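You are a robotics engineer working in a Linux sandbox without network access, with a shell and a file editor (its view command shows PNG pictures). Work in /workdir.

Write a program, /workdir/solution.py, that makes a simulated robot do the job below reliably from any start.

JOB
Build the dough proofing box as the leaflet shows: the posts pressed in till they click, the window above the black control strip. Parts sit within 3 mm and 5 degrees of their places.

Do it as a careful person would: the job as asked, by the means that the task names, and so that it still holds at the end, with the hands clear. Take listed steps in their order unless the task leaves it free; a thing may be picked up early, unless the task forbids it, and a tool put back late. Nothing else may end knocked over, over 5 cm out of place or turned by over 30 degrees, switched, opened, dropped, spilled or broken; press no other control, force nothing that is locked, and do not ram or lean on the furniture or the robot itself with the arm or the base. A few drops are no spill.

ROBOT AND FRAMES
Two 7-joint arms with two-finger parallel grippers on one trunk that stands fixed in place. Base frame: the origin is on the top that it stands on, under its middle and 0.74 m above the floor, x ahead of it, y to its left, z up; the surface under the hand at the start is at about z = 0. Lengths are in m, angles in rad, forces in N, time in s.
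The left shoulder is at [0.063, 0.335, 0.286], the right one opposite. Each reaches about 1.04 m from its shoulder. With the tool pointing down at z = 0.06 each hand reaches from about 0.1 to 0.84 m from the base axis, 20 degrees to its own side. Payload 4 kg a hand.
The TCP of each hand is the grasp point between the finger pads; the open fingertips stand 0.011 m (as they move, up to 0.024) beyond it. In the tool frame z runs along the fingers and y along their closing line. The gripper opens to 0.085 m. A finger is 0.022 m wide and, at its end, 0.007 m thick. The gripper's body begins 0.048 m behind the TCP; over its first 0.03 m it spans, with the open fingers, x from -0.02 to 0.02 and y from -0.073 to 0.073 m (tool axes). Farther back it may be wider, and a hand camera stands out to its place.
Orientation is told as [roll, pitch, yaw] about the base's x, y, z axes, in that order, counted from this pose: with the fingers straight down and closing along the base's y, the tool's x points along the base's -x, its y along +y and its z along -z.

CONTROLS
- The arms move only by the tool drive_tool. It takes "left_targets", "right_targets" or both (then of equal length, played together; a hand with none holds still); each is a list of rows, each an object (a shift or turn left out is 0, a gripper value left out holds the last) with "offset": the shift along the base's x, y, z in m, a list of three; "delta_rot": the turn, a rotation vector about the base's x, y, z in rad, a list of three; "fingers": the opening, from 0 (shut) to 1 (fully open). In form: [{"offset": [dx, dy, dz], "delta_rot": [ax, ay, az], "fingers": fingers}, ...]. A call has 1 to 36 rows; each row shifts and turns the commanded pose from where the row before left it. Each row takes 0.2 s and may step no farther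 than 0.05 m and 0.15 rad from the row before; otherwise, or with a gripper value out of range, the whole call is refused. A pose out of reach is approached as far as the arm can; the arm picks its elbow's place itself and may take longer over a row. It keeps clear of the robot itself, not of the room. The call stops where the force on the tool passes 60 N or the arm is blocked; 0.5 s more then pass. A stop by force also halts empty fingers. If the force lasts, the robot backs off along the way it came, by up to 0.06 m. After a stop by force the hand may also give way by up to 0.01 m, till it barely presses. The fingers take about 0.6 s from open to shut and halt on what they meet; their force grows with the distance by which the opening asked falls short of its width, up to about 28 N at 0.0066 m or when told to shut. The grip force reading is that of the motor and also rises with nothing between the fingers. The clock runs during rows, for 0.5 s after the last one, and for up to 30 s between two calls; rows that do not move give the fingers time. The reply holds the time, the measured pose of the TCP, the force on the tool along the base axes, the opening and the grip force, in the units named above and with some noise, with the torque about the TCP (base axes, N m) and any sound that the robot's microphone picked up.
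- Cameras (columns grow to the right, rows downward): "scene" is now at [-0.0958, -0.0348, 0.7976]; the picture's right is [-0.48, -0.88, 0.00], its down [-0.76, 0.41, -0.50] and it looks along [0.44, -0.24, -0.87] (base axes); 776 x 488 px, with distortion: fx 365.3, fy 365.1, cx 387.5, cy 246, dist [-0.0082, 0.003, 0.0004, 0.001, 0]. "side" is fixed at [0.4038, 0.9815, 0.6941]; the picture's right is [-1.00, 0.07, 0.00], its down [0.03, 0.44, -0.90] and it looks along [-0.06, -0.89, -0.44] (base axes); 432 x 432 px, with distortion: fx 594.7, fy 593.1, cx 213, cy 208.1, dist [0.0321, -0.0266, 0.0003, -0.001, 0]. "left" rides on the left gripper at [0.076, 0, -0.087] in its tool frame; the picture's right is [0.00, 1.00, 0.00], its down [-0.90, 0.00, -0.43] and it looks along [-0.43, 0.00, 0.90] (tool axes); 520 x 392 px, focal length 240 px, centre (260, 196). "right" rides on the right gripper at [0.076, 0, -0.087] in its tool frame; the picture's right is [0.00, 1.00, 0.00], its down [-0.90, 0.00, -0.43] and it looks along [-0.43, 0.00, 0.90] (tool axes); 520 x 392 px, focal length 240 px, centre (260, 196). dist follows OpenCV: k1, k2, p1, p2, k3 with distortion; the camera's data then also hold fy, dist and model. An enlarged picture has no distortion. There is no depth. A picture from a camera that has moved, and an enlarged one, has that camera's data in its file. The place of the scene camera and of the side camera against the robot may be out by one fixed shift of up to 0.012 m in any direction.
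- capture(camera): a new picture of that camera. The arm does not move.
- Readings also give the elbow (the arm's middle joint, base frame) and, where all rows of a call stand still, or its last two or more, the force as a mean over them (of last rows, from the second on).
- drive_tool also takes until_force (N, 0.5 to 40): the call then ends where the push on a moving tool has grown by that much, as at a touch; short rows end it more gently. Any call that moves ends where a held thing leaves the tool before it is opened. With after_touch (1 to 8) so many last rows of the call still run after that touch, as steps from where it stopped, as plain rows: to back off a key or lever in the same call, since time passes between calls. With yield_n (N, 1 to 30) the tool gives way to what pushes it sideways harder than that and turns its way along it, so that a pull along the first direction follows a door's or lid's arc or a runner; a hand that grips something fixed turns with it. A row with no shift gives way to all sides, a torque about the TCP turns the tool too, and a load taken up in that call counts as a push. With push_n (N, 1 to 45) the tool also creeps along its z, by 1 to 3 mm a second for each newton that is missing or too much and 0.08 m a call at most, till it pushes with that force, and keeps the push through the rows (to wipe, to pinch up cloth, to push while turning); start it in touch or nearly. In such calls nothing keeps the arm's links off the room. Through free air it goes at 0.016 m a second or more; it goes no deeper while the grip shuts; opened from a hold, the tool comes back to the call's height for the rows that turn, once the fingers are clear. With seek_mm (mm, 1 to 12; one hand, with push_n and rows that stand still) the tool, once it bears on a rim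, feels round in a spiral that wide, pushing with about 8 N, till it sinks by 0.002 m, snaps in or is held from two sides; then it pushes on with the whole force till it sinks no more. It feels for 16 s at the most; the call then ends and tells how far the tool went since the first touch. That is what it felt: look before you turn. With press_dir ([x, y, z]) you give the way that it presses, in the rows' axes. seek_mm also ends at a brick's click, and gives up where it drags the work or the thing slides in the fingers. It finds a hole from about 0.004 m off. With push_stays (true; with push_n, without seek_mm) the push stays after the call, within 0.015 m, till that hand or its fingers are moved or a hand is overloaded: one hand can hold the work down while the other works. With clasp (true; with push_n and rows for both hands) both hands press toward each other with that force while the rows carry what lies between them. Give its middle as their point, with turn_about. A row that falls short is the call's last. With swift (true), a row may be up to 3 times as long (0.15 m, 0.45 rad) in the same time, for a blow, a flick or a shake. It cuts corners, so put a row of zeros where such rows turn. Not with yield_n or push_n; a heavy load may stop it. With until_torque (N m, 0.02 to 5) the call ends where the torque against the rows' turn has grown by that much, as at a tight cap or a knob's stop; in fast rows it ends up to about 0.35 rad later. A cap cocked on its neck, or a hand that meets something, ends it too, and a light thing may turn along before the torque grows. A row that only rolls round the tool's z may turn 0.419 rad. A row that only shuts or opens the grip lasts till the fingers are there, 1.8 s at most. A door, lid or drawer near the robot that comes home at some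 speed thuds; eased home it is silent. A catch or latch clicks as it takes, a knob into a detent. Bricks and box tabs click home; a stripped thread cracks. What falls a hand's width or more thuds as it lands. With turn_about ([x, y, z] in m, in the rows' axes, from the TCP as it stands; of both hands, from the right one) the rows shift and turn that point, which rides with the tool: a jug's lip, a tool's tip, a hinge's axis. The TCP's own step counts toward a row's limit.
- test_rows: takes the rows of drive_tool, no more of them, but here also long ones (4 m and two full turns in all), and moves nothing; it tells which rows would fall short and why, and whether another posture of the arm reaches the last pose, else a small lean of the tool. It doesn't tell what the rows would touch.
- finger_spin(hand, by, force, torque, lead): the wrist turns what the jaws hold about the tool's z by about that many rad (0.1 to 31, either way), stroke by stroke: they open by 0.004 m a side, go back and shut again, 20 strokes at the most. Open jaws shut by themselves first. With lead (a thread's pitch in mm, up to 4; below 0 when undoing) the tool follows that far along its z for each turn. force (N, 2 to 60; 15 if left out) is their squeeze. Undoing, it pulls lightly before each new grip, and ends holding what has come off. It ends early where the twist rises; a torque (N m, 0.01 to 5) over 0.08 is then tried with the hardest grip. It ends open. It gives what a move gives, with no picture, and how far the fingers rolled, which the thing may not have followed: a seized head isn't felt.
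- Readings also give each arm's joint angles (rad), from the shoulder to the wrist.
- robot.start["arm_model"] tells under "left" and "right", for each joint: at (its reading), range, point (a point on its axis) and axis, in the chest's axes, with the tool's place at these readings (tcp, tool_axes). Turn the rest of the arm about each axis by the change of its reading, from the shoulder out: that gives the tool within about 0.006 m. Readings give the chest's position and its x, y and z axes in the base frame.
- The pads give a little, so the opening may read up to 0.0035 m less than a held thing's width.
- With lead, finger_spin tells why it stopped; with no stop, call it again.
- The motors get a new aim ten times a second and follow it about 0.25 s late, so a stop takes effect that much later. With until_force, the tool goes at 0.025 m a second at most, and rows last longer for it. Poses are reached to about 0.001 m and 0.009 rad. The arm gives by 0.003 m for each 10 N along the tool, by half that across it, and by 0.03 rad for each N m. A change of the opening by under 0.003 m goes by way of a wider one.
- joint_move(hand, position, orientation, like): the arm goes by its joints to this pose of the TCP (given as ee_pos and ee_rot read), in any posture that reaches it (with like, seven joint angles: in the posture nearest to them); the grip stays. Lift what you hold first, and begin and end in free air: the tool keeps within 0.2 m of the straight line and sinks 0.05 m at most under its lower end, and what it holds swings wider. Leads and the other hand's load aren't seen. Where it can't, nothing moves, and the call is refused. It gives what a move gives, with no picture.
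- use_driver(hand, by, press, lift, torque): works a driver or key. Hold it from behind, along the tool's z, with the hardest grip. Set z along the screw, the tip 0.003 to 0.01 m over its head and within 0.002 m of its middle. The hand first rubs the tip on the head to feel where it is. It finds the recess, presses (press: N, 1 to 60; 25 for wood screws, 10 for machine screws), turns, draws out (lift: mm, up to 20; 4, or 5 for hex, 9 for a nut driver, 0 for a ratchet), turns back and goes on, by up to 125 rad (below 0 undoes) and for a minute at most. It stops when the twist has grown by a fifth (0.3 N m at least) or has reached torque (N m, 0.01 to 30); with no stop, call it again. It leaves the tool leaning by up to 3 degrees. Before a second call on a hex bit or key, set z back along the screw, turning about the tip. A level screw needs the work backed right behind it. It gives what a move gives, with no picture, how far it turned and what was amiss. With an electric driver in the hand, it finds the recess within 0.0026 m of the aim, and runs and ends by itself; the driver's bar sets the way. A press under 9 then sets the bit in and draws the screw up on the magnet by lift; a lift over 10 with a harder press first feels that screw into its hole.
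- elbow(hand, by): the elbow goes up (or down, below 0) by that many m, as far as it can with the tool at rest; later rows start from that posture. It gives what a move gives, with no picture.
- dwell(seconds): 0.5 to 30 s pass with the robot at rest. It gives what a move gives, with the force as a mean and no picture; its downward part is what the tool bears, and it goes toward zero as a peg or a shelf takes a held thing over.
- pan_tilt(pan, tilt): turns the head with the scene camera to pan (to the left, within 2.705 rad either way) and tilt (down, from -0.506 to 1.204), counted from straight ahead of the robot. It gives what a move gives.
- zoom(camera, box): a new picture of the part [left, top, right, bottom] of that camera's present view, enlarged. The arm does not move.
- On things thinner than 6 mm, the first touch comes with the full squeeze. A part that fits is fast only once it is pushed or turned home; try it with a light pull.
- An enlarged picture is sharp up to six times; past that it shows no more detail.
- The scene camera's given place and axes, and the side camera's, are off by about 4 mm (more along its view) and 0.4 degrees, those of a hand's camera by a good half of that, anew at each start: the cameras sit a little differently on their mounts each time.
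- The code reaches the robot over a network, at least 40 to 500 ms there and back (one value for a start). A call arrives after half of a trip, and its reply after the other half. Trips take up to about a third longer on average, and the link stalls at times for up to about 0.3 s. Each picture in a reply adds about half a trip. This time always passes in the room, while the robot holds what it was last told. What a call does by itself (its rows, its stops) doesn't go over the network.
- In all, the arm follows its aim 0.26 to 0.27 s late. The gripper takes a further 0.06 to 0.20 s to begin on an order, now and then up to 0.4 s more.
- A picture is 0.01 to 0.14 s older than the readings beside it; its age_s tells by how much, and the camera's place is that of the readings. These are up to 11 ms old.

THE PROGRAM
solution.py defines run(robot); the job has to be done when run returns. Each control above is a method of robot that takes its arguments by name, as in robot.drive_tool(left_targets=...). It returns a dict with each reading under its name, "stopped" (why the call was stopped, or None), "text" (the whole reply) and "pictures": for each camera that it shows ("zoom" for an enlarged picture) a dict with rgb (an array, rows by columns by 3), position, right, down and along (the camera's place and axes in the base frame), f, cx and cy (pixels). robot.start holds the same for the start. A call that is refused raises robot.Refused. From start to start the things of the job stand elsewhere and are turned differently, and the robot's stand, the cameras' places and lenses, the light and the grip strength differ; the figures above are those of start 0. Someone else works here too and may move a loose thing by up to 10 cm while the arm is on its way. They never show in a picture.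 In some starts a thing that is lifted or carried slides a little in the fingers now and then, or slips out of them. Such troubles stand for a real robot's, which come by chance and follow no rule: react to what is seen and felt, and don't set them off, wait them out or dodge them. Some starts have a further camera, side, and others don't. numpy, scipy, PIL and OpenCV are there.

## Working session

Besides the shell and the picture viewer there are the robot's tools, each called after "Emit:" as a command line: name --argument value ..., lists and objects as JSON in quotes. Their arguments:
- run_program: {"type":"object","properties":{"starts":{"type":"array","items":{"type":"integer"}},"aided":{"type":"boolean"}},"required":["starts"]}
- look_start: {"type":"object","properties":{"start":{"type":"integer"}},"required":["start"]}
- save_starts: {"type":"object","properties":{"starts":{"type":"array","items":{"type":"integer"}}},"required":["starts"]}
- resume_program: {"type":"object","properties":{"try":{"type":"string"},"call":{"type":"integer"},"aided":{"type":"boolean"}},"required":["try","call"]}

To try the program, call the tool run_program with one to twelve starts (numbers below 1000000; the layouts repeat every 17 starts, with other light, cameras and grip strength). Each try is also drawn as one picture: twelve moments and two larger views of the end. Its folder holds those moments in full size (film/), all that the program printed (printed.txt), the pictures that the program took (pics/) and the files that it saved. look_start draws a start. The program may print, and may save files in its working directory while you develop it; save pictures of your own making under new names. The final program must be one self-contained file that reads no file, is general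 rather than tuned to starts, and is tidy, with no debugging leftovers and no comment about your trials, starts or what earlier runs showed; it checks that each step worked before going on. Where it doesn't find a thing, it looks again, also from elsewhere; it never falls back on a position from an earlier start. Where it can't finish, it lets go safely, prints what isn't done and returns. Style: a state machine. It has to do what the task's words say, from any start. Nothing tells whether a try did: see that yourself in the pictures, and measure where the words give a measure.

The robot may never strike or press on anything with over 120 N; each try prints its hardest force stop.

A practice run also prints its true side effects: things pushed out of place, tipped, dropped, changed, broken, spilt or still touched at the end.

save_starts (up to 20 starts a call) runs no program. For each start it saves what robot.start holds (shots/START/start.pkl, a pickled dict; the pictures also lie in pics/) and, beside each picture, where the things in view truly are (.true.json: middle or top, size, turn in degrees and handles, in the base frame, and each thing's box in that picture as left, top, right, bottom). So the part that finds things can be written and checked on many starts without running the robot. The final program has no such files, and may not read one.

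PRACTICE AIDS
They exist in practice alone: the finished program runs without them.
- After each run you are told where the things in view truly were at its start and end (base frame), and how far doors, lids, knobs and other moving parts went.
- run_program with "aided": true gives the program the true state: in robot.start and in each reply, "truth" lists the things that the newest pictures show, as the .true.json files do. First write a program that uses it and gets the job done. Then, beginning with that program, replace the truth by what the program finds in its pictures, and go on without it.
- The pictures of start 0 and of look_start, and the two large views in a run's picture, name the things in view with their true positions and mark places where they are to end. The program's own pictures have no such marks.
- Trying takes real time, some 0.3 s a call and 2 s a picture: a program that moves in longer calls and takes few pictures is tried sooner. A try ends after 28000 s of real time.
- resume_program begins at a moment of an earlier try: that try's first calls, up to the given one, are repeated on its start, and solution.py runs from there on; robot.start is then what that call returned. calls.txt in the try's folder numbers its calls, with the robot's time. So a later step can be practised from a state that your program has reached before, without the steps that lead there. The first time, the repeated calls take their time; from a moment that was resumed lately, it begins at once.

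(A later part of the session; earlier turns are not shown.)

```bash
cd /workdir && cat src/7_builder.py
```

```text
# ---------------------------------------------------------------- the state machine

LIGHT_TOUCH, FIRM_TOUCH = 3.0, 7.0
HOVER = 0.006
MOST_TRIES = 16
NUDGES = np.array([(0, 0), (0, 0), (1, 0), (-1, 0), (0, 1), (0, -1)]) * 0.002


class Builder:
    """Each state is a method that does one step, checks it and gives the next state."""

    def __init__(self, robot):
        self.link = Link(robot)
        self.arms = {side: Arm(self.link, side) for side in ("left", "right")}
        self.arms["left"].other, self.arms["right"].other = self.arms["right"], self.arms["left"]
        self.eyes = Eyes(self.link, self.arms)
        self.world = World(self.arms)
        self.planner = Planner(self.world, self.eyes)
        self.todo = list(self.world.parts)
        self.plan, self.place, self.aim = NO_PLAN, None, None
        self.tries = 0          # with this part
        self.setbacks = 0       # with this hold on it
        self.misses = 0         # at this seat
        self.nudge = np.zeros(2)
        self.unsure = False     # it was taken from where it fell, so it may sit askew or have shoved the base
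        self.home = False       # it was heard or felt to be on its seat

    def run(self, state):
        while state:
            try:
                state = state()
            except Trouble as trouble:
                print(f"Trouble: {trouble}")
                if state in (self.give_up, self.finish):
                    state = self.finish if state == self.give_up else None
                elif isinstance(trouble, Stuck) or state == self.survey:
                    state = self.give_up
                else:
                    state = self.lost if isinstance(trouble, Dropped) else self.recover
        print("Not done: " + ", ".join(part.name for part in self.todo) if self.todo else "The proofing box is built.")

    @property
    def part(self):
        return self.todo[0]

    @property
    def arm(self):
        return self.arms.get(self.part.holder, self.plan.arm)

    def spend_try(self):
        self.tries += 1
        if self.tries > MOST_TRIES:
            raise Stuck(f"too many tries with the {self.part.name}")

    # ------------------------------------------------------------ moving

    def travel(self, arm, goal, fingers=None, alone=True):
        """Takes a hand, and what it holds, to a pose by a clear way; if alone, once the other one is parked."""
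        world = self.world
        if alone:
            self.make_way(arm)
        self.planner.parked.discard(arm.side)
        self.aim = (arm, goal)
        held = world.on(arm.side)
        load = beads([block(part.offset, part.kind.size) for part in held], 0.03) + [0, 0, 0, 0.01]
        lowest = 0.065 - (load[:, :3] @ goal[2, :3]).min() if held else 0.2
        fixed = world.room() + arm.links()[:1] + arm.other.body() + world.part_boxes(world.on(arm.other.side))
        loose = world.loose() + [TABLE_TOP]
        if not held:
            arm.relax(fixed + loose)
        stopped = arm.drive(arm.route(station(goal), fixed, loose, load, lowest), pace=0.8 if held else 1.0, fingers=fingers)
        if held:
            self.check_hold()
        if stopped or gap(arm.pose, goal)[0] > 0.015:
            raise Trouble(f"the {arm.side} arm didn't arrive ({stopped})")
        if not held:
            arm.relax(fixed + loose)

    def park(self, arm):
        if arm.side not in self.planner.parked:
            self.travel(arm, self.planner.parking(arm), alone=False)
            self.planner.parked.add(arm.side)
            self.planner.at_rest[arm.side] = arm.body()

    def make_way(self, arm):
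        """Parks the other arm; where this one is in its way, this one first."""
        try:
            self.park(arm.other)
        except Dropped:
            raise
        except Trouble:
            self.park(arm)
            self.park(arm.other)

    def holds(self, arm):
        """Whether the fingers stand as far apart as the part is thick."""
        width = self.part.kind.width
        return abs(arm.reading("opening") - width) < min(0.006, 0.6 * width)

    def check_hold(self):
        if not self.holds(self.arm):
            raise Dropped(f"the {self.part.name} has left the fingers")

    def close_on(self, arm, reach, askew=False):
        """Brings the open fingers around the part and shuts them. Backs off if they don't hold it."""
        target, ready = self.world.pose(self.part) @ reach, arm.pose
        self.aim = (arm, target)
        arm.move(target, until_force=FIRM_TOUCH)
        if gap(arm.pose, target)[0] < 0.004:
            arm.settle(target)
            arm.set_fingers(0)
            if self.holds(arm) or askew and PANEL_THICKNESS < arm.reading("opening") < 0.025:
                return True
            arm.set_fingers(self.part.kind.gape)
        arm.move(ready, pace=0.5)
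        self.planner.failed.append(self.aim)
        return False

    def take_over(self, arm, grip, target):
        """Notes that a hand holds the part. Its fingers centre the part, but leave any miss along them."""
        x, _, z, _, pitch, _ = station(inverse(arm.pose) @ target)
        self.world.where.pop(self.part.name, None)
        self.setbacks, self.unsure = 0, self.part.astray
        self.part.holder, self.part.offset, self.part.grip = arm.side, frame(x, 0, z, 0, pitch) @ inverse(grip), grip

    def draw_back(self, arm, rise):
        """Draws the fingers off what they were around, then lifts the hand."""
        clear = arm.pose @ frame(z=0.04)
        arm.drive([station(clear), station(raised(clear, rise))], pace=0.7)

    # ------------------------------------------------------------ looking

    def lookout_points(self, near):
        """Points all over the table, nearest to this one first."""
        points = apply(self.world.where["table"], grid((-0.55, -0.27), np.arange(0.25, 1.3, 0.33), 0))
        return sorted(points, key=lambda point: np.linalg.norm(point - near))

    def lookouts(self, near):
        """Views of the table: by the head, then by the hands."""
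        yield self.eyes.look("scene")
        for point in self.lookout_points(near):
            arm = self.planner.viewer(point, 0.46)
            cost, pose = self.planner.vantage(arm, point, 0.46)
            if np.isfinite(cost):
                self.travel(arm, pose)
                yield self.eyes.look(arm.side)

    def find(self, things, near):
        """Searches the table for things that stand as they were set out. Gives those that it doesn't find."""
        for view in self.lookouts(near):
            things = [thing for thing in things if not self.world.find(thing, view)]
            if not things:
                break
        return things

    def look_around(self, arm, point, height, boxes=()):
        """Views of a point from several sides, enlarged on the boxes if any are given."""
        views = []
        for pose in self.planner.tour(arm, point, height):
            self.travel(arm, pose, FULL_OPENING)
            self.link.call("dwell", seconds=0.5)
            views.append(self.eyes.look(arm.side, boxes))
        return views

    def sees_base(self):
        """Looks at the base from above, and tells whether it is found near where it is thought to be."""
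        point = self.world.where["base"][:3, 3]
        arm = self.planner.viewer(point, 0.42)
        self.travel(arm, self.planner.vantage(arm, point, 0.42)[1])
        return self.world.track("base", self.eyes.look(arm.side, self.world.boxes("base", 0.05)))

    def review_base(self):
        """Brings the base's pose up to date, wherever on the table it is now."""
        last = self.world.where["base"]
        if not self.sees_base() and (self.find(["base"], last[:3, 3]) or not self.sees_base()):
            self.world.where["base"] = last

    def calibrate_on(self, arm, thing):
        """Looks at a thing from several sides, to find both it and how this hand's camera sits on its mount."""
        world = self.world
        views = self.look_around(arm, world.where[thing][:3, 3] + [0, 0, BASE_TOP], 0.3, world.boxes(thing, 0.03))
        if len(views) < 4 or sum(world.track(thing, view) for view in views) < 3:
            return False
        if thing == "base" and not any([world.face_strip(view) for view in views]):
            return False

        def mounted(values, view):
            view.remount(values[3:])
            return world.where[thing] @ frame(values[0], values[1], 0, values[2])

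        result = fit(views, world.looks(thing)[3], mounted, [0.01, 0.01, 0.1] + [0.003] * 3 + [0.005] * 3,
                     (0.012, 0.008, 0.004, 0.002, 0.001), world.screens(thing))
        if result.support > 0.8:
            world.where[thing], self.eyes.mounts[arm.side] = result.pose, result.values[3:]
            self.eyes.calibrated.add(arm.side)
        return result.support > 0.8

    def measure_hold(self):
        """Looks how the part sits in the fingers, and tells whether it is seen there. A panel shows only its edge."""
        part = self.part
        boxes = [block(raised(self.world.pose(part), -drop), part.kind.size, 0.012) for drop in (0, 0.02)]
        return part.kind in PANELS or self.world.track_held(part, self.eyes.look(self.arm.side, boxes, close=True))

    def hand_at_seat(self):
        """The pose of the hand that puts the held part on its seat."""
        return self.world.where["base"] @ self.place @ frame(*self.nudge) @ inverse(self.part.offset)

    def height_over_seat(self):
        return self.world.pose(self.part)[2, 3] - self.place[2, 3]

    # ------------------------------------------------------------ states: getting ready

    def survey(self):
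        """Finds the walls, clears the head's view and finds every thing of the job."""
        if not any(self.world.find_room(view) for view in self.eyes.glances()):
            raise Stuck("can't make out the table")
        for arm in self.arms.values():
            self.park(arm)
        self.world.find_room(self.eyes.look("scene"))
        missing = self.find(["base", *STANDS, "lid", "rack", "pan"], apply(self.world.where["table"], (-0.5, 0.2, 0)))
        if missing:
            raise Stuck(f"can't find: {', '.join(missing)}")
        return self.calibrate

    def calibrate(self):
        """Calibrates each hand's camera on the base or, where it can't, on another thing."""
        for arm in self.arms.values():
            for thing in ("base", "lid", "post stand"):
                if arm.side not in self.eyes.calibrated:
                    self.calibrate_on(arm, thing)
        if not self.eyes.calibrated:
            raise Trouble("the base isn't where it was")
        return self.choose

    # ------------------------------------------------------------ states: taking a part

    def choose(self):
        """Picks the way to get the next part into a hand."""
        if not self.todo:
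            return self.finish
        self.spend_try()
        part = self.part
        for free_lane in FREE_LANES:
            self.world.free_lane = free_lane
            self.plan = self.planner.take(part, self.world.pose(part))
            if self.plan.cost > 30 and part.holder == part.name:
                self.plan = cheapest([self.plan, self.planner.drag(part)])
            if self.plan is not NO_PLAN:
                return {Fetch: self.approach, Scoop: self.scoop, Raising: self.back_up, Drag: self.drag}[type(self.plan)]
        raise Stuck(f"no arm can take the {part.name} to its seat")

    def approach(self):
        """Brings the open hand up to the part. One that stands as it was set out has to be seen there twice."""
        part, arm, world = self.part, self.arm, self.world
        kind, grip = part.kind, self.plan.reach
        if part.astray:
            self.travel(arm, world.pose(part) @ grip @ frame(z=BACK_OFF), kind.gape)
            return self.grip
        proud = kind.size[2] - kind.grip_height
        self.travel(arm, raised(world.pose(part) @ grip, kind.look_height), kind.gape)
        for step, leeway, unseen in ((raised(grip, proud + 0.04), 0.035, self.search),
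                                     (grip @ frame(z=proud + 0.032), 0.008, self.choose)):
            expected = world.pose(part)
            if not world.track(part.holder, self.eyes.look(arm.side, world.boxes(part.holder, 0.03))):
                return unseen
            effort = self.planner.effort(arm, part, world.pose(part) @ grip, grip_balls(kind), kind.rise)
            if np.isinf(effort) or np.greater(gap(world.pose(part), expected), (leeway, 7 * leeway)).any():
                return self.choose
            arm.move(world.pose(part) @ step)
        return self.grip

    def grip(self):
        """Shuts the fingers on the part."""
        part, arm = self.part, self.arm
        if not self.close_on(arm, self.plan.reach):
            return self.locate if part.astray or len(self.planner.failed) > 1 else self.choose
        self.take_over(arm, self.plan.grip, self.world.pose(part) @ self.plan.reach)
        return self.lift

    def lift(self):
        """Lifts the part clear. A flat one that can't be made out in the fingers is put back, the first few times."""
        part, arm = self.part, self.arm
        arm.move(frame(*self.planner.way_up(arm, part)) @ arm.pose, pace=0.25)
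        self.check_hold()
        return self.carry if part.kind.slender or self.measure_hold() or self.tries > 3 else self.let_go

    # ------------------------------------------------------------ states: seating a part

    def carry(self):
        """Takes the part over the seat that suits its grip best, unless the other hand does better."""
        part, arm = self.part, self.arm
        cost, index, _ = least(self.planner.seatings(arm, part, part.grip[None]))
        if part.kind.slender and cost > HAND_OVER:
            meeting = self.planner.meeting(part)
            if meeting.cost + HAND_OVER < cost:
                self.plan = meeting
                return self.hand_over
        if self.unsure:
            return self.inspect
        if np.isinf(cost):
            raise Trouble(f"the {arm.side} arm can't take the {part.name} to its seat")
        self.place, self.misses, self.nudge = self.world.free_seats(part)[index], 0, np.zeros(2)
        self.travel(arm, raised(self.hand_at_seat(), max(part.kind.entry + 0.034, 0.1) - self.place[2, 3]))
        return self.align

    def inspect(self):
        """Looks where the base is, and shows both faces of a panel to the head to see how it sits in the fingers."""
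        part, arm, world = self.part, self.arm, self.world
        self.unsure, slips = False, []
        self.review_base()
        for pose in self.planner.showing(arm, part) if part.kind in PANELS else ():
            self.travel(arm, pose)
            self.link.call("dwell", seconds=0.5)
            slips.append(world.slip_of(part, self.eyes.look("scene", world.part_boxes([part], 0.035))))
        slips = [slip for slip in slips if slip is not None]
        if len(slips) == 2 and np.less(np.ptp(slips, axis=0), (0.04, 0.007, 0.05)).all():
            along, up, turned = np.mean(slips, 0)   # the camera's own error to the side cancels
            part.offset = part.offset @ part.kind.centre @ frame(along, 0, up, 0, turned) @ inverse(part.kind.centre)
            part.grip = inverse(part.offset)
        return self.carry

    def align(self):
        """Looks at the base and at how the part sits in the fingers, and holds the part just over its seat."""
        part, arm, world = self.part, self.arm, self.world
        if part.kind is not LID:
            result = world.measure("base", self.eyes.look(arm.side, world.boxes("base", 0.02)), doubt=0.001)
            if result.seen > 40 and result.support < 0.5 and not self.setbacks:
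                raise Trouble("the base isn't where it was")
            if result.seen > 40 and result.support > 0.85:
                world.where["base"] = result.pose
        expected = part.offset
        self.measure_hold()
        if tilt(inverse(expected) @ part.offset) > 0.15:
            self.spend_try()
            return self.carry
        self.aim = (arm, self.hand_at_seat())
        hover = raised(self.hand_at_seat(), part.kind.entry + HOVER - self.place[2, 3])
        arm.move(raised(self.hand_at_seat(), self.height_over_seat()), pace=0.5)
        if not arm.move(hover, pace=0.1, until_force=LIGHT_TOUCH):
            arm.settle(hover)
        self.check_hold()
        return self.seat

    def seat(self):
        """Lowers the part by touch till it rests on its seat. A post that stops without a click feels its way in."""
        part, arm, target = self.part, self.arm, self.hand_at_seat()
        inside = max(part.kind.entry - 0.008 - self.place[2, 3], 0)
        stopped = arm.move(raised(target, inside), pace=0.025, until_force=part.kind.push)
        for height in [*np.arange(inside - 0.03, 0.01, -0.03), -0.005]:
            stopped = stopped or arm.move(raised(target, height), pace=0.12 if height > 0 else 0.04,
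                                          until_force=2 * part.kind.push)
        self.check_hold()
        if self.height_over_seat() > part.kind.slack and not self.link.clicked:
            self.measure_hold()
        if part.kind is POST and not self.link.clicked:
            self.link.call("drive_tool", **{f"{arm.side}_targets": [{}] * 2}, push_n=14, seek_mm=4, press_dir=[0, 0, -1])
            self.check_hold()
        if self.link.clicked or self.height_over_seat() < part.kind.slack:
            return self.press if part.kind is POST else self.release
        return self.retry

    def press(self):
        """Presses a post home till it clicks."""
        for force in (15, 25, 38):
            if not self.link.clicked:
                self.arm.touch((0, 0, -0.006 - 0.0003 * force), force)
        self.check_hold()
        return self.release if self.link.clicked else self.retry

    def retry(self):
        """Lifts a part that didn't go in and shifts the aim: for a panel, away from the end that bears."""
        part, arm = self.part, self.arm
        self.misses += 1
        part.astray |= part.kind is POST
        pose, twist = self.world.pose(part), 0
        if part.kind in PANELS:
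            before = arm.load()
            arm.move(raised(arm.pose, -0.0015))
            force, torque = arm.load() - before
            twist = (torque + np.cross((arm.pose - pose)[:3, 3], force)) @ pose[:3, 1]
            if pose[2, 3] > POST_TOP:
                part.offset = inverse(arm.pose) @ raised(self.world.pose(part), POST_TOP - pose[2, 3])
        arm.move(raised(arm.pose, part.kind.entry + 0.05 - self.world.pose(part)[2, 3]), pace=0.3)
        self.check_hold()
        if self.misses == len(NUDGES):
            raise Trouble(f"the {part.name} won't go in")
        if part.kind in PANELS and (pose[2, 3] < POST_TOP - 0.015 or self.misses == 2 and not self.setbacks):
            raise Trouble(f"the {part.name} may have turned in the fingers")
        self.nudge = self.nudge + [0.0017 * np.sign(twist), 0] if abs(twist) > 0.1 else NUDGES[self.misses]
        return self.align

    def release(self):
        """Lets go of the seated part."""
        part, arm = self.part, self.arm
        arm.set_fingers(part.kind.gape)
        self.plan = self.plan._replace(arm=arm)
        part.holder, part.offset, self.home = "base", self.place, self.link.clicked
        return self.tamp if part.kind in PANELS else self.check

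    def tamp(self):
        """Presses the shut fingers on a panel's top, to push it home and to feel that it stands at its height."""
        part, arm = self.part, self.arm
        arm.move(raised(arm.pose, 0.042), pace=0.5)
        arm.set_fingers(0)
        arm.touch((0, 0, -0.036), FIRM_TOUCH)
        self.home = abs(room_left(self.world.part_boxes([part]), hand_balls(0), arm.pose)) < 0.002
        return self.check

    def check(self):
        """Draws the hand away and looks at the base, and at the part unless that was heard or felt to be home."""
        part, world = self.part, self.world
        self.draw_back(self.arm, part.kind.look_height - 0.04)
        aimed_at = world.pose(part)
        view = self.eyes.look(self.arm.side, world.boxes("base", 0.02))
        if part.kind is not LID:
            world.track("base", view)
        seated = world.pose(part)
        if part.kind.slender:
            return self.next_part if self.home and gap(aimed_at, seated)[0] < 0.006 else self.locate
        result = fit([view], part.kind.edges, lambda v, _: seated @ frame(*v), (0.003, 0.003, 0.0005, 0.03),
                     (0.005, 0.003), world.screens(part.name))
        seen = result.support > 0.65 and result.weakest > 0.3
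        return self.next_part if seen and np.less(gap(result.pose, seated), (0.0025, 0.07)).all() else self.locate

    def next_part(self):
        self.todo.pop(0)
        self.tries, self.planner.failed, self.link.clicked = 0, [], False
        return self.choose

    # ------------------------------------------------------------ states: a part that has gone astray

    def lost(self):
        """Takes the hand that has lost its part up."""
        arm = self.arm
        self.world.set_loose(self.part, self.world.pose(self.part))
        arm.move(raised(arm.pose, max(0.3 - arm.pose[2, 3], 0)), fingers=self.part.kind.gape)
        return self.locate

    def locate(self):
        """Finds the part in whatever pose it lies: around where it last was, then all over the table."""
        part, world, planner = self.part, self.world, self.planner
        last = world.pose(part)
        world.set_loose(part, last)
        near = (last @ part.kind.centre)[:3, 3] * [1, 1, 0]
        for point in [near, *self.lookout_points(near)]:
            views = self.look_around(planner.viewer(point, 0.37), point, 0.37)
            world.note_shove(views)
            for pose in world.spot(part, views) if len(views) > 2 else ():
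                middle = (pose @ part.kind.centre)[:3, 3]
                height = max(0.35 - middle[2], 0.25)
                views = self.look_around(planner.viewer(middle, height), middle, height, [block(pose, part.kind.size, 0.02)])
                if len(views) > 1 and world.confirm(part, views, pose):
                    seat = world.seat_under(part)
                    if seat is None or part.kind is POST and not self.link.clicked:
                        return self.choose
                    del world.where[part.name]
                    part.holder, part.offset = "base", seat
                    return self.next_part
        raise Stuck(f"can't find the {part.name}")

    def drag(self):
        """Presses the shut fingers on the part and slides it over the table."""
        arm, start = self.arm, self.plan.start
        self.travel(arm, raised(start, 0.03), 0)
        self.aim = (arm, start)
        if arm.touch((0, 0, -0.055), LIGHT_TOUCH):
            arm.move(frame(*self.plan.shift) @ arm.pose, pace=0.12, push_n=4, press_dir=[0, 0, -1])
            self.world.where[self.part.name] = frame(*(arm.pose - start)[:2, 3]) @ self.world.pose(self.part)
        self.planner.failed.append(self.aim)
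        arm.move(raised(arm.pose, 0.05))
        return self.locate

    def scoop(self):
        """Shuts the fingers askew on a panel's raised edge, and lifts that edge till the panel lies along them."""
        part, arm, reach = self.part, self.arm, self.plan.reach
        lying = self.world.pose(part)
        self.travel(arm, lying @ reach @ frame(z=BACK_OFF), part.kind.gape)
        if not self.close_on(arm, reach, askew=True):
            return self.locate
        self.take_over(arm, self.plan.grip, lying @ reach)
        sag = ((lying - self.world.pose(part)) @ part.kind.centre)[:3, 3]
        arm.move(frame(*2 * sag) @ arm.pose, pace=0.15)
        return self.lift

    def back_up(self):
        """Sets one hand's fingers on the table behind a flat panel, and with the other's pushes it against them."""
        arm, stop, hinge = self.arm, self.arm.other, self.plan.hinge
        self.travel(stop, raised(self.plan.backstop, 0.02), 0)
        stop.touch((0, 0, -0.026), LIGHT_TOUCH)
        if stop.pose[2, 3] > self.plan.backstop[2, 3] + 0.003:
            self.planner.failed.append(self.aim)
            return self.locate
        stop.move(raised(stop.pose, -0.001))
        beside = hinge.lifter(0, 0, 0.008)
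        self.travel(arm, raised(beside, 0.03), 0, alone=False)
        self.aim = (arm, beside)
        arm.settle(raised(beside, 0.007))
        if arm.touch((0, 0, -0.011), 2) and arm.pose[2, 3] < beside[2, 3] + 0.003:
            arm.settle(raised(arm.pose, 0.0008))
            if arm.touch(-0.04 * hinge.pose[:3, 1], 4):
                shift = frame(*(arm.pose - hinge.lifter(0, 0))[:3, 3])
                self.plan = self.plan._replace(hinge=hinge._replace(pose=shift @ hinge.pose))
                return self.tip_up
        return self.let_lie

    def tip_up(self):
        """Lifts the panel's edge in an arc, pressing it toward the fingers that stop it."""
        arm, hinge = self.arm, self.plan.hinge
        for last, step in zip(TIPPING, TIPPING[1:]):
            miss = (arm.pose - hinge.lifter(*last))[:3, 3]
            if np.linalg.norm(miss) > 0.012:
                return self.let_lie
            arc = [station(frame(*miss) @ hinge.lifter(*angles)) for angles in between(last, step, 4)]
            toward = -(hinge.pose @ frame(roll=(last[0] + step[0]) / 2))[:3, 1]
            arm.drive([arc], pace=0.2, push_n=4, press_dir=toward.tolist(), push_stays=True)
        return self.catch

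    def catch(self):
        """Opens the fingers, so that the tipped panel sinks between them, and grips it."""
        arm, target = self.arm, self.plan.hinge.catcher()
        arm.set_fingers(0.036)
        self.link.call("dwell", seconds=1)
        arm.move(target, pace=0.2)
        arm.set_fingers(0)
        if not self.holds(arm):
            return self.let_lie
        self.take_over(arm, self.plan.grip, target)
        return self.lift

    def let_lie(self):
        """Takes both hands off a panel that didn't come up."""
        self.planner.failed.append(self.aim)
        self.draw_back(self.arm, 0.02)
        self.park(self.arm)
        return self.locate

    def hand_over(self):
        """Passes the part to the other hand."""
        part, giver, plan = self.part, self.arm, self.plan
        self.spend_try()
        self.travel(giver, plan.giver_pose)
        self.measure_hold()
        self.travel(plan.arm, self.world.pose(part) @ plan.reach @ frame(z=BACK_OFF), part.kind.gape, alone=False)
        self.check_hold()
        if self.close_on(plan.arm, plan.reach):
            self.take_over(plan.arm, plan.grip, self.world.pose(part) @ plan.reach)
            giver.set_fingers(part.kind.gape)
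            giver.move(giver.pose @ frame(z=BACK_OFF), pace=0.5)
        self.check_hold()
        self.measure_hold()
        return self.carry

    def set_down(self):
        """Takes a part that is held badly to a clear place on the table."""
        self.travel(self.arm, raised(self.planner.clearing(self.arm, self.part), 0.05))
        return self.let_go

    def let_go(self):
        """Lowers the held part till it rests on something, and leaves it there."""
        part, arm = self.part, self.arm
        arm.touch((0, 0, -self.world.pose(part)[2, 3] - 0.01), FIRM_TOUCH)
        arm.set_fingers(part.kind.gape)
        self.world.set_loose(part, self.world.pose(part))
        self.draw_back(arm, 0.08)
        return self.locate

    # ------------------------------------------------------------ states: other troubles, and the end

    def search(self):
        """Looks for a part, or its stand, that isn't where it was."""
        return self.locate if self.find([self.part.holder], self.world.pose(self.part)[:3, 3]) else self.choose

    def recover(self):
        """Looks at things afresh after a step that failed, and takes the step up again."""
        part = self.part
        self.spend_try()
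        self.planner.failed.append(self.aim)
        if part.holder in self.arms:
            self.setbacks += 1
            return self.set_down if self.setbacks > (4 if part.kind.slender else 2) else self.inspect
        self.review_base()
        if part.astray or part.holder == "base":
            return self.locate
        return self.choose if self.eyes.calibrated else self.calibrate

    def give_up(self):
        """Sets down what a hand still holds."""
        if self.part.holder in self.arms:
            with contextlib.suppress(Trouble):
                self.set_down()
            self.let_go()
        return self.finish

    def finish(self):
        """Takes both hands away."""
        if "table" in self.world.where:
            self.make_way(self.arms["left"])
            self.park(self.arms["left"])


def run(robot):
    builder = Builder(robot)
    builder.run(builder.survey)
```

```bash
cd /workdir && cat tmp/inj3.py && cat src/debug.py && cat tmp/sm2.sh tmp/lg.sh
```

```text
LIMIT = 950
DROPS = None
@hook(Link, "call")
def _(old, self, control, **a):
    global DROPS, RNG
    if DROPS is None:
        RNG = np.random.default_rng(int(np.asarray(self.robot.start["pictures"]["scene"]["rgb"]).sum()) % 99991 if self.robot.start.get("pictures") else 1)
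        DROPS = [*RNG.choice(["back panel", "side panel 1", "side panel 2", "window"], 2, replace=False), RNG.choice(["post 1", "post 2", "post 3", "post 4"]), RNG.choice(["pan", "rack", "lid", "lid"])]
    b = D.b
    if control == "drive_tool" and D.state == "carry" and b.part.name in DROPS and b.arm.side + "_targets" in a:
        key = b.arm.side + "_targets"; rows = a[key]
        if len(rows) > 6:
            DROPS.remove(b.part.name); k = int(1 + RNG.uniform() ** 1.5 * (len(rows) - 2))
            print("INJECT", b.part.name, k, "of", len(rows))
            rows = [dict(r) for r in rows[:k + 4]]; rows[k]["fingers"] = min(1.0, b.part.kind.width / 0.085 + 0.35)
            old(self, control, **{key: rows + [{}] * (len(rows) < 36)})
            r = old(self, control, **{key: [{"fingers": 0.0}]}); r["stopped"] = "injected"
            return r
    return old(self, control, **a)


# ================= development hooks (not part of the final program)
import pickle, time, copy, traceback, builtins
np.set_printoptions(precision=4, suppress=True, linewidth=200)
D = type("D", (), dict(n=0, fits=[], state="", b=None, truth=[], t0=time.time(), cpu=0))
NAMES = {"base": "proofer base", "pan": "water pan", "rack": "slatted rack", "lid": "proofer lid", "post stand": "post stand", "panel stand": "panel stand",
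         "post": "corner post", "back panel": "long back panel", "side panel": "short side panel", "window": "clear window panel"}
_log = []
def print(*a):
    with open("log.txt", "a") as f: builtins.print(*a, file=f)
    if str(a[0]).startswith(("Trouble", "Not done", "The proof")): builtins.print(*a)
_run = run
def run(robot):
    try:
        if "RESUME" in globals(): resume(robot)
        elif "main" in globals(): main(robot)
        else: _run(robot)
    except Exception:
        print(traceback.format_exc()); builtins.print(traceback.format_exc()[-300:])
import io, base64, zlib
class Pk(pickle.Pickler):
    def persistent_id(self, o):
        if o is D.b.link.robot: return "robot"
        if isinstance(o, (Kind, type)):
            for k, v in globals().items():
                if v is o and k not in ("Rotation",): return k
        if isinstance(o, np.ndarray) and o.ndim == 3 and o.size > 50000: return "zeros %d %d" % o.shape[:2]
def dump(b, state):
    f = io.BytesIO(); Pk(f).dump((b.__dict__, state, D.n, b.link.robot.start.get("arm_model") or D.model, D.truth)); open("s%03d_%s.pk" % (D.n, state), "wb").write(zlib.compress(f.getvalue()))
def undump(data, robot):
    u = pickle.Unpickler(io.BytesIO(zlib.decompress(data)))
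    u.persistent_load = lambda k: robot if k == "robot" else np.zeros((*map(int, k.split()[1:]), 3), np.uint8) if k.startswith("zeros") else globals()[k]
    d, state, D.n, D.model, D.truth = u.load()
    rb = type("R", (), dict(start={**d["link"].readings, "arm_model": D.model, "pictures": {}}))
    b = D.b = Builder(rb); b.__dict__.update(d); return b, state
def resume(robot):
    def off(data):
        r = undump(base64.b64decode(data), robot)[0].link.readings
        return sum(np.linalg.norm(np.subtract(r[k], robot.start[k])) for k in ("left_joint angles", "right_joint angles")) + abs(r["clock"] - robot.start["clock"]) / 1000
    b, state = undump(base64.b64decode(min(RESUME, key=off)), robot); D.first = D.n
    if "main" in globals(): main(robot, b)
    else: b.run(getattr(b, state))
def fmt(p):
    s = station(p); return "(%.4f %.4f %.4f y%.1f p%.1f" % (*s[:3], np.degrees(s[3]), np.degrees(s[4])) + (" r%.0f)" % np.degrees(s[5]) if abs(s[5]) > 0.03 else ")")
def versus(name, pose, h):
    L = [t for t in D.truth if t["name"] == NAMES[name.rstrip(" 1234")]]
    if not L: return ""
    c = apply(pose, (0, 0, h / 2)); t = min(L, key=lambda t: np.linalg.norm(c - t["centre"]))
    e = (np.array(t["centre"]) - c) @ pose[:3, :3] * 1e3
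    return " TRUE-EST(%.1f %.1f %.1f y%.1f tilt%d)" % (*e, wrap(t["yaw"] - np.degrees(station(pose)[3]), 90), t["tilt"])
def hook(cls, name):
    def deco(f):
        old = getattr(cls, name)
        def new(self, *a, **k): return f(old, self, *a, **k)
        new.__name__ = name; setattr(cls, name, new)
    return deco
@hook(Link, "call")
def _(old, self, control, **a):
    r = old(self, control, **a); D.n += 1
    if "truth" in r and r.get("pictures"): D.truth = r["truth"]
    if control == "drive_tool":
        h = "left" if "left_targets" in a else "right"
        extra = [(k, v) for k, v in r.items() if k not in self.robot.start and "allow" not in k and "so far" not in k and not k.startswith("stopped")]
        if r["stopped"] or extra or "until_force" in a or "push_n" in a or "fingers" in a[h + "_targets"][0] and len(a[h + "_targets"]) == 1:
            print("      #%d" % D.n, h[0], fmt(D.b.arms[h].pose), "F", r[h + "_wrist_force"], "T", r[h + "_torque"], "op", r[h + "_opening"], str(r["stopped"] or "")[:70], extra or "")
    return r
@hook(Eyes, "view")
def _(old, self, camera, shot, close=False):
    v = old(self, camera, shot, close); b = D.b
    part = b.todo[0].name if b.todo else "end"
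    d = dict(shot={**shot, "rgb": cv2.imencode(".png", np.asarray(shot["rgb"]))[1]}, camera=camera, close=close, mount=self.mounts[camera].copy(), truth=D.truth,
             readings={k: x for k, x in self.link.readings.items() if k not in ("pictures", "text", "truth")}, model=self.link.robot.start.get("arm_model") or D.model,
             where=copy.deepcopy(b.world.where), leaflets=list(b.world.leaflets), parts=[(p.holder, p.offset.copy()) for p in b.world.parts], part=part, state=D.state,
             plan=None)
    pickle.dump(d, open("v%03d_%s_%s_%s.pkl" % (D.n, part.replace(" ", ""), D.state, camera), "wb"))
    return v
_fit, _search = fit, search
def fit(*a, **k):
    D.fit = _fit(*a, **k); D.fits.append(D.fit); return D.fit
def search(*a, **k):
    D.search = _search(*a, **k); return D.search
def height(w, thing):
    return {"base": BASE_SIZE, **STANDS}[thing][2] if thing in ("base", *STANDS) else w.on(thing)[0].kind.size[2]
@hook(World, "find")
def _(old, self, thing, view, reach=None):
    r = old(self, thing, view, reach)
    print("    #%d find" % D.n, thing, reach, "%.2f" % D.search[1], (fmt(self.where[thing]) + versus(thing, self.where[thing], height(self, thing))) if r else "NO"); return r
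@hook(World, "measure")
def _(old, self, thing, view, **k):
    r = old(self, thing, view, **k)
    print("    #%d measure" % D.n, thing, "%.2f/%d w%.2f" % (D.fit.support, D.fit.count, D.fit.weakest), np.round(D.fit.values * 1e3, 1), versus(thing, D.fit.pose, height(self, thing))); return r
@hook(World, "find_room")
def _(old, self, view):
    r = old(self, view); print("    room", r, fmt(self.where["table"]), [fmt(p) for p in self.leaflets]); return r
@hook(Builder, "measure_hold")
def _(old, self, *a):
    D.fits = []; r = old(self, *a); p = self.part
    if not D.fits: self.eyes.look(self.arm.side, self.world.part_boxes([p], 0.015))
    nominal = self.arm.pose @ inverse(p.grip); h = self.world.pose(p)
    print("    #%d hold" % D.n, "%.2f" % max([f.support for f in D.fits] + [0]), "" if len(D.fits) < 12 else "WIDE", "" if r else "UNSEEN", "nominal", versus(p.name, nominal, p.kind.size[2]), "fit", versus(p.name, h, p.kind.size[2]), "p%.1f" % np.degrees(station(inverse(nominal) @ h)[4]))
    if D.state == "align" and EXTRA: self.eyes.look("scene", self.world.part_boxes([p], 0.03))
    return r
@hook(Builder, "calibrate_on")
def _(old, self, arm, thing):
    r = old(self, arm, thing); print("    mount", arm.side, thing, r, "%.2f/%d" % (D.fit.support, D.fit.count), np.round(self.eyes.mounts[arm.side] * 1e3, 2), versus(thing, self.world.where[thing], height(self.world, thing))); return r
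@hook(World, "spot")
def _(old, self, part, views):
    r = old(self, part, views); print("    #%d spot" % D.n, *[fmt(p @ part.kind.centre) + versus(part.name, p, part.kind.size[2]) for p in r]); return r
@hook(World, "confirm")
def _(old, self, part, views, pose):
    r = old(self, part, views, pose); p = D.fit.pose
    print("    #%d confirm" % D.n, r, "%.2f/%d" % (D.fit.support, D.fit.count), fmt(p @ part.kind.centre), "tilt %.0f" % np.degrees(tilt(p)), versus(part.name, p, part.kind.size[2]),
          ["%.2f" % groove_contrast(views, q) for q in (p, p @ POST.upended)] if part.kind is POST else ""); return r
EXTRA = False
_names = list(Builder.__dict__)
for _name in [n for n in _names[_names.index("survey"):] if not n.startswith("_") and n != "next_part"]:
    @hook(Builder, _name)
    def _(old, self, name=_name):
        D.state, D.b = name, self
        print("#%d t=%.0f real=%.0f %s %s" % (D.n, self.link.readings["clock"], time.time() - D.t0, name.upper(), self.todo[0].name if self.todo else ""))
        if D.n - getattr(D, "first", 0) > globals().get("LIMIT", 1300): raise SystemError("call limit")
        if name in ("choose", "lost", "recover", "experiment", "locate", "carry", "hand_over"): dump(self, name)
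        for f in globals().get("BEFORE", []): f(self, name)
        r = old(self)
        if name in ("choose", "carry") and self.todo and self.plan.arm and (name == "choose" or r.__name__ == "hand_over"):
            print("    plan", type(self.plan).__name__, self.plan.arm.side, "cost %.2f" % self.plan.cost, *[k + fmt(v) for k, v in self.plan._asdict().items() if np.shape(v) == (4, 4)] if type(self.plan) is not Raising else ("backstop", fmt(self.plan.backstop), "hinge", fmt(self.plan.hinge.pose), self.plan.hinge[1:]), getattr(self.plan, "shift", ""))
        if name == "carry" and r.__name__ == "align": print("    seat", fmt(self.place), "hand", fmt(self.arm.pose))
        if name in ("seat", "press") and self.part.holder in self.arms: print("    over seat %.1f" % (1e3 * self.height_over_seat()), self.link.clicked)
        if name == "retry": print("    nudge", self.nudge * 1e3, "aim error", inverse(self.world.where["base"] @ self.place)[:2] @ self.world.pose(self.part)[:, 3] * 1e3)
        if name == "tamp": print("    tamp", self.home, "%.1f" % (1e3 * room_left(self.world.part_boxes([self.part]), hand_balls(0), self.arm.pose)))
        if name == "check":
            p = self.part; print("    placed", p.name, versus(p.name, self.world.pose(p), p.kind.size[2]), "fit %.2f/%d" % (D.fit.support, D.fit.count), np.round(D.fit.values * 1e3, 1))
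        return r
@hook(World, "slip_of")
def _(old, self, part, view):
    D.fits = []; r = old(self, part, view); f = max(D.fits, key=lambda f: f.count)
    print("    #%d slip" % D.n, None if r is None else np.round(r * [1e3, 1e3, 57.3], 1), "%.2f/%d w%.2f" % (f.support, f.count, f.weakest), versus(part.name, self.pose(part), part.kind.size[2])); return r
#!/bin/bash
# sm2.sh run-prefix: one compact story per try
for d in /workdir/runs/$1*; do echo "== $(basename $d)"; python3 - $d/log.txt <<'P'
import sys,re
out=[];astray=False
for l in open(sys.argv[1]):
    l=l.strip(); m=re.match(r'#(\d+) t=\d+ real=\d+ (\w+) (.*)',l)
    if m:
        n,s,p=m.groups()
        if s=='LOST': out.append('\n LOST %s#%s'%(p,n)); astray=True
        elif s in('RETRY',): out.append('r')
        elif s in('RECOVER','SET_DOWN','HAND_OVER','LET_LIE','LET_GO','TIP_UP','CATCH','SEARCH','INSPECT','LOCATE','GIVE_UP'): out.append(s[:7].lower()+n)
    elif l.startswith('INJECT'): out.append('inj')
    elif 'confirm' in l:
        m=re.search(r'confirm (\w)\w+ (\S+) \((\S+) (\S+) (\S+).*tilt (\d+) *(?:TRUE-EST\((\S+) (\S+) (\S+))?',l); g=m.groups()
        out.append('[%s %.2f %.2f %.3f%s]'%(g[0],*map(float,g[2:5]),' e%.0f'%sum(float(x)**2 for x in g[6:9])**.5 if g[6] else ''))
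    elif l.startswith('plan') and astray:
        w=l.split(); out.append('%s-%s%.0f'%(w[1][:4],w[2][0],float(w[4])))
    elif l.startswith('placed') and astray: out.append('PLACED'); astray=False
    elif l.startswith('Trouble') and 'left the f' not in l: out.append('{%s}'%' '.join(l.split()[2:7]))
    elif l.startswith(('Not done','Traceback')): out.append('\n '+l)
s=' '.join(out); s=re.sub(r'(?: r)+(?= )',lambda m:' r%d'%(len(m.group())//2),s); print(s[:1500])
P
done
#!/bin/bash
# usage: lg.sh run from to [extra grep -v]
sed -e 's/TRUE-EST/TE/g; s/stopped in row [0-9]* (\(left\|right\) hand): //; s/the force on the tool changed by as\( m[uch]*\)\?/TOUCH/; s/\[(.left_mean force.*//; s/ 0.0000//g; s/ real=[0-9]*//; s/ p-\?0.0)/)/g; s/ tilt0//g; s/  */ /g' /workdir/runs/$1/log.txt | awk -v a=$2 -v b=$3 '{ if (match($0,/#[0-9]+/)) n=substr($0,RSTART+1,RLENGTH-1)+0; if (n>=a && n<=b) print }' | grep -v "CHOOSE\|RELEASE\|CHECK\|GRIP\|SEAT${4:+\|$4}" | cut -c1-170
```

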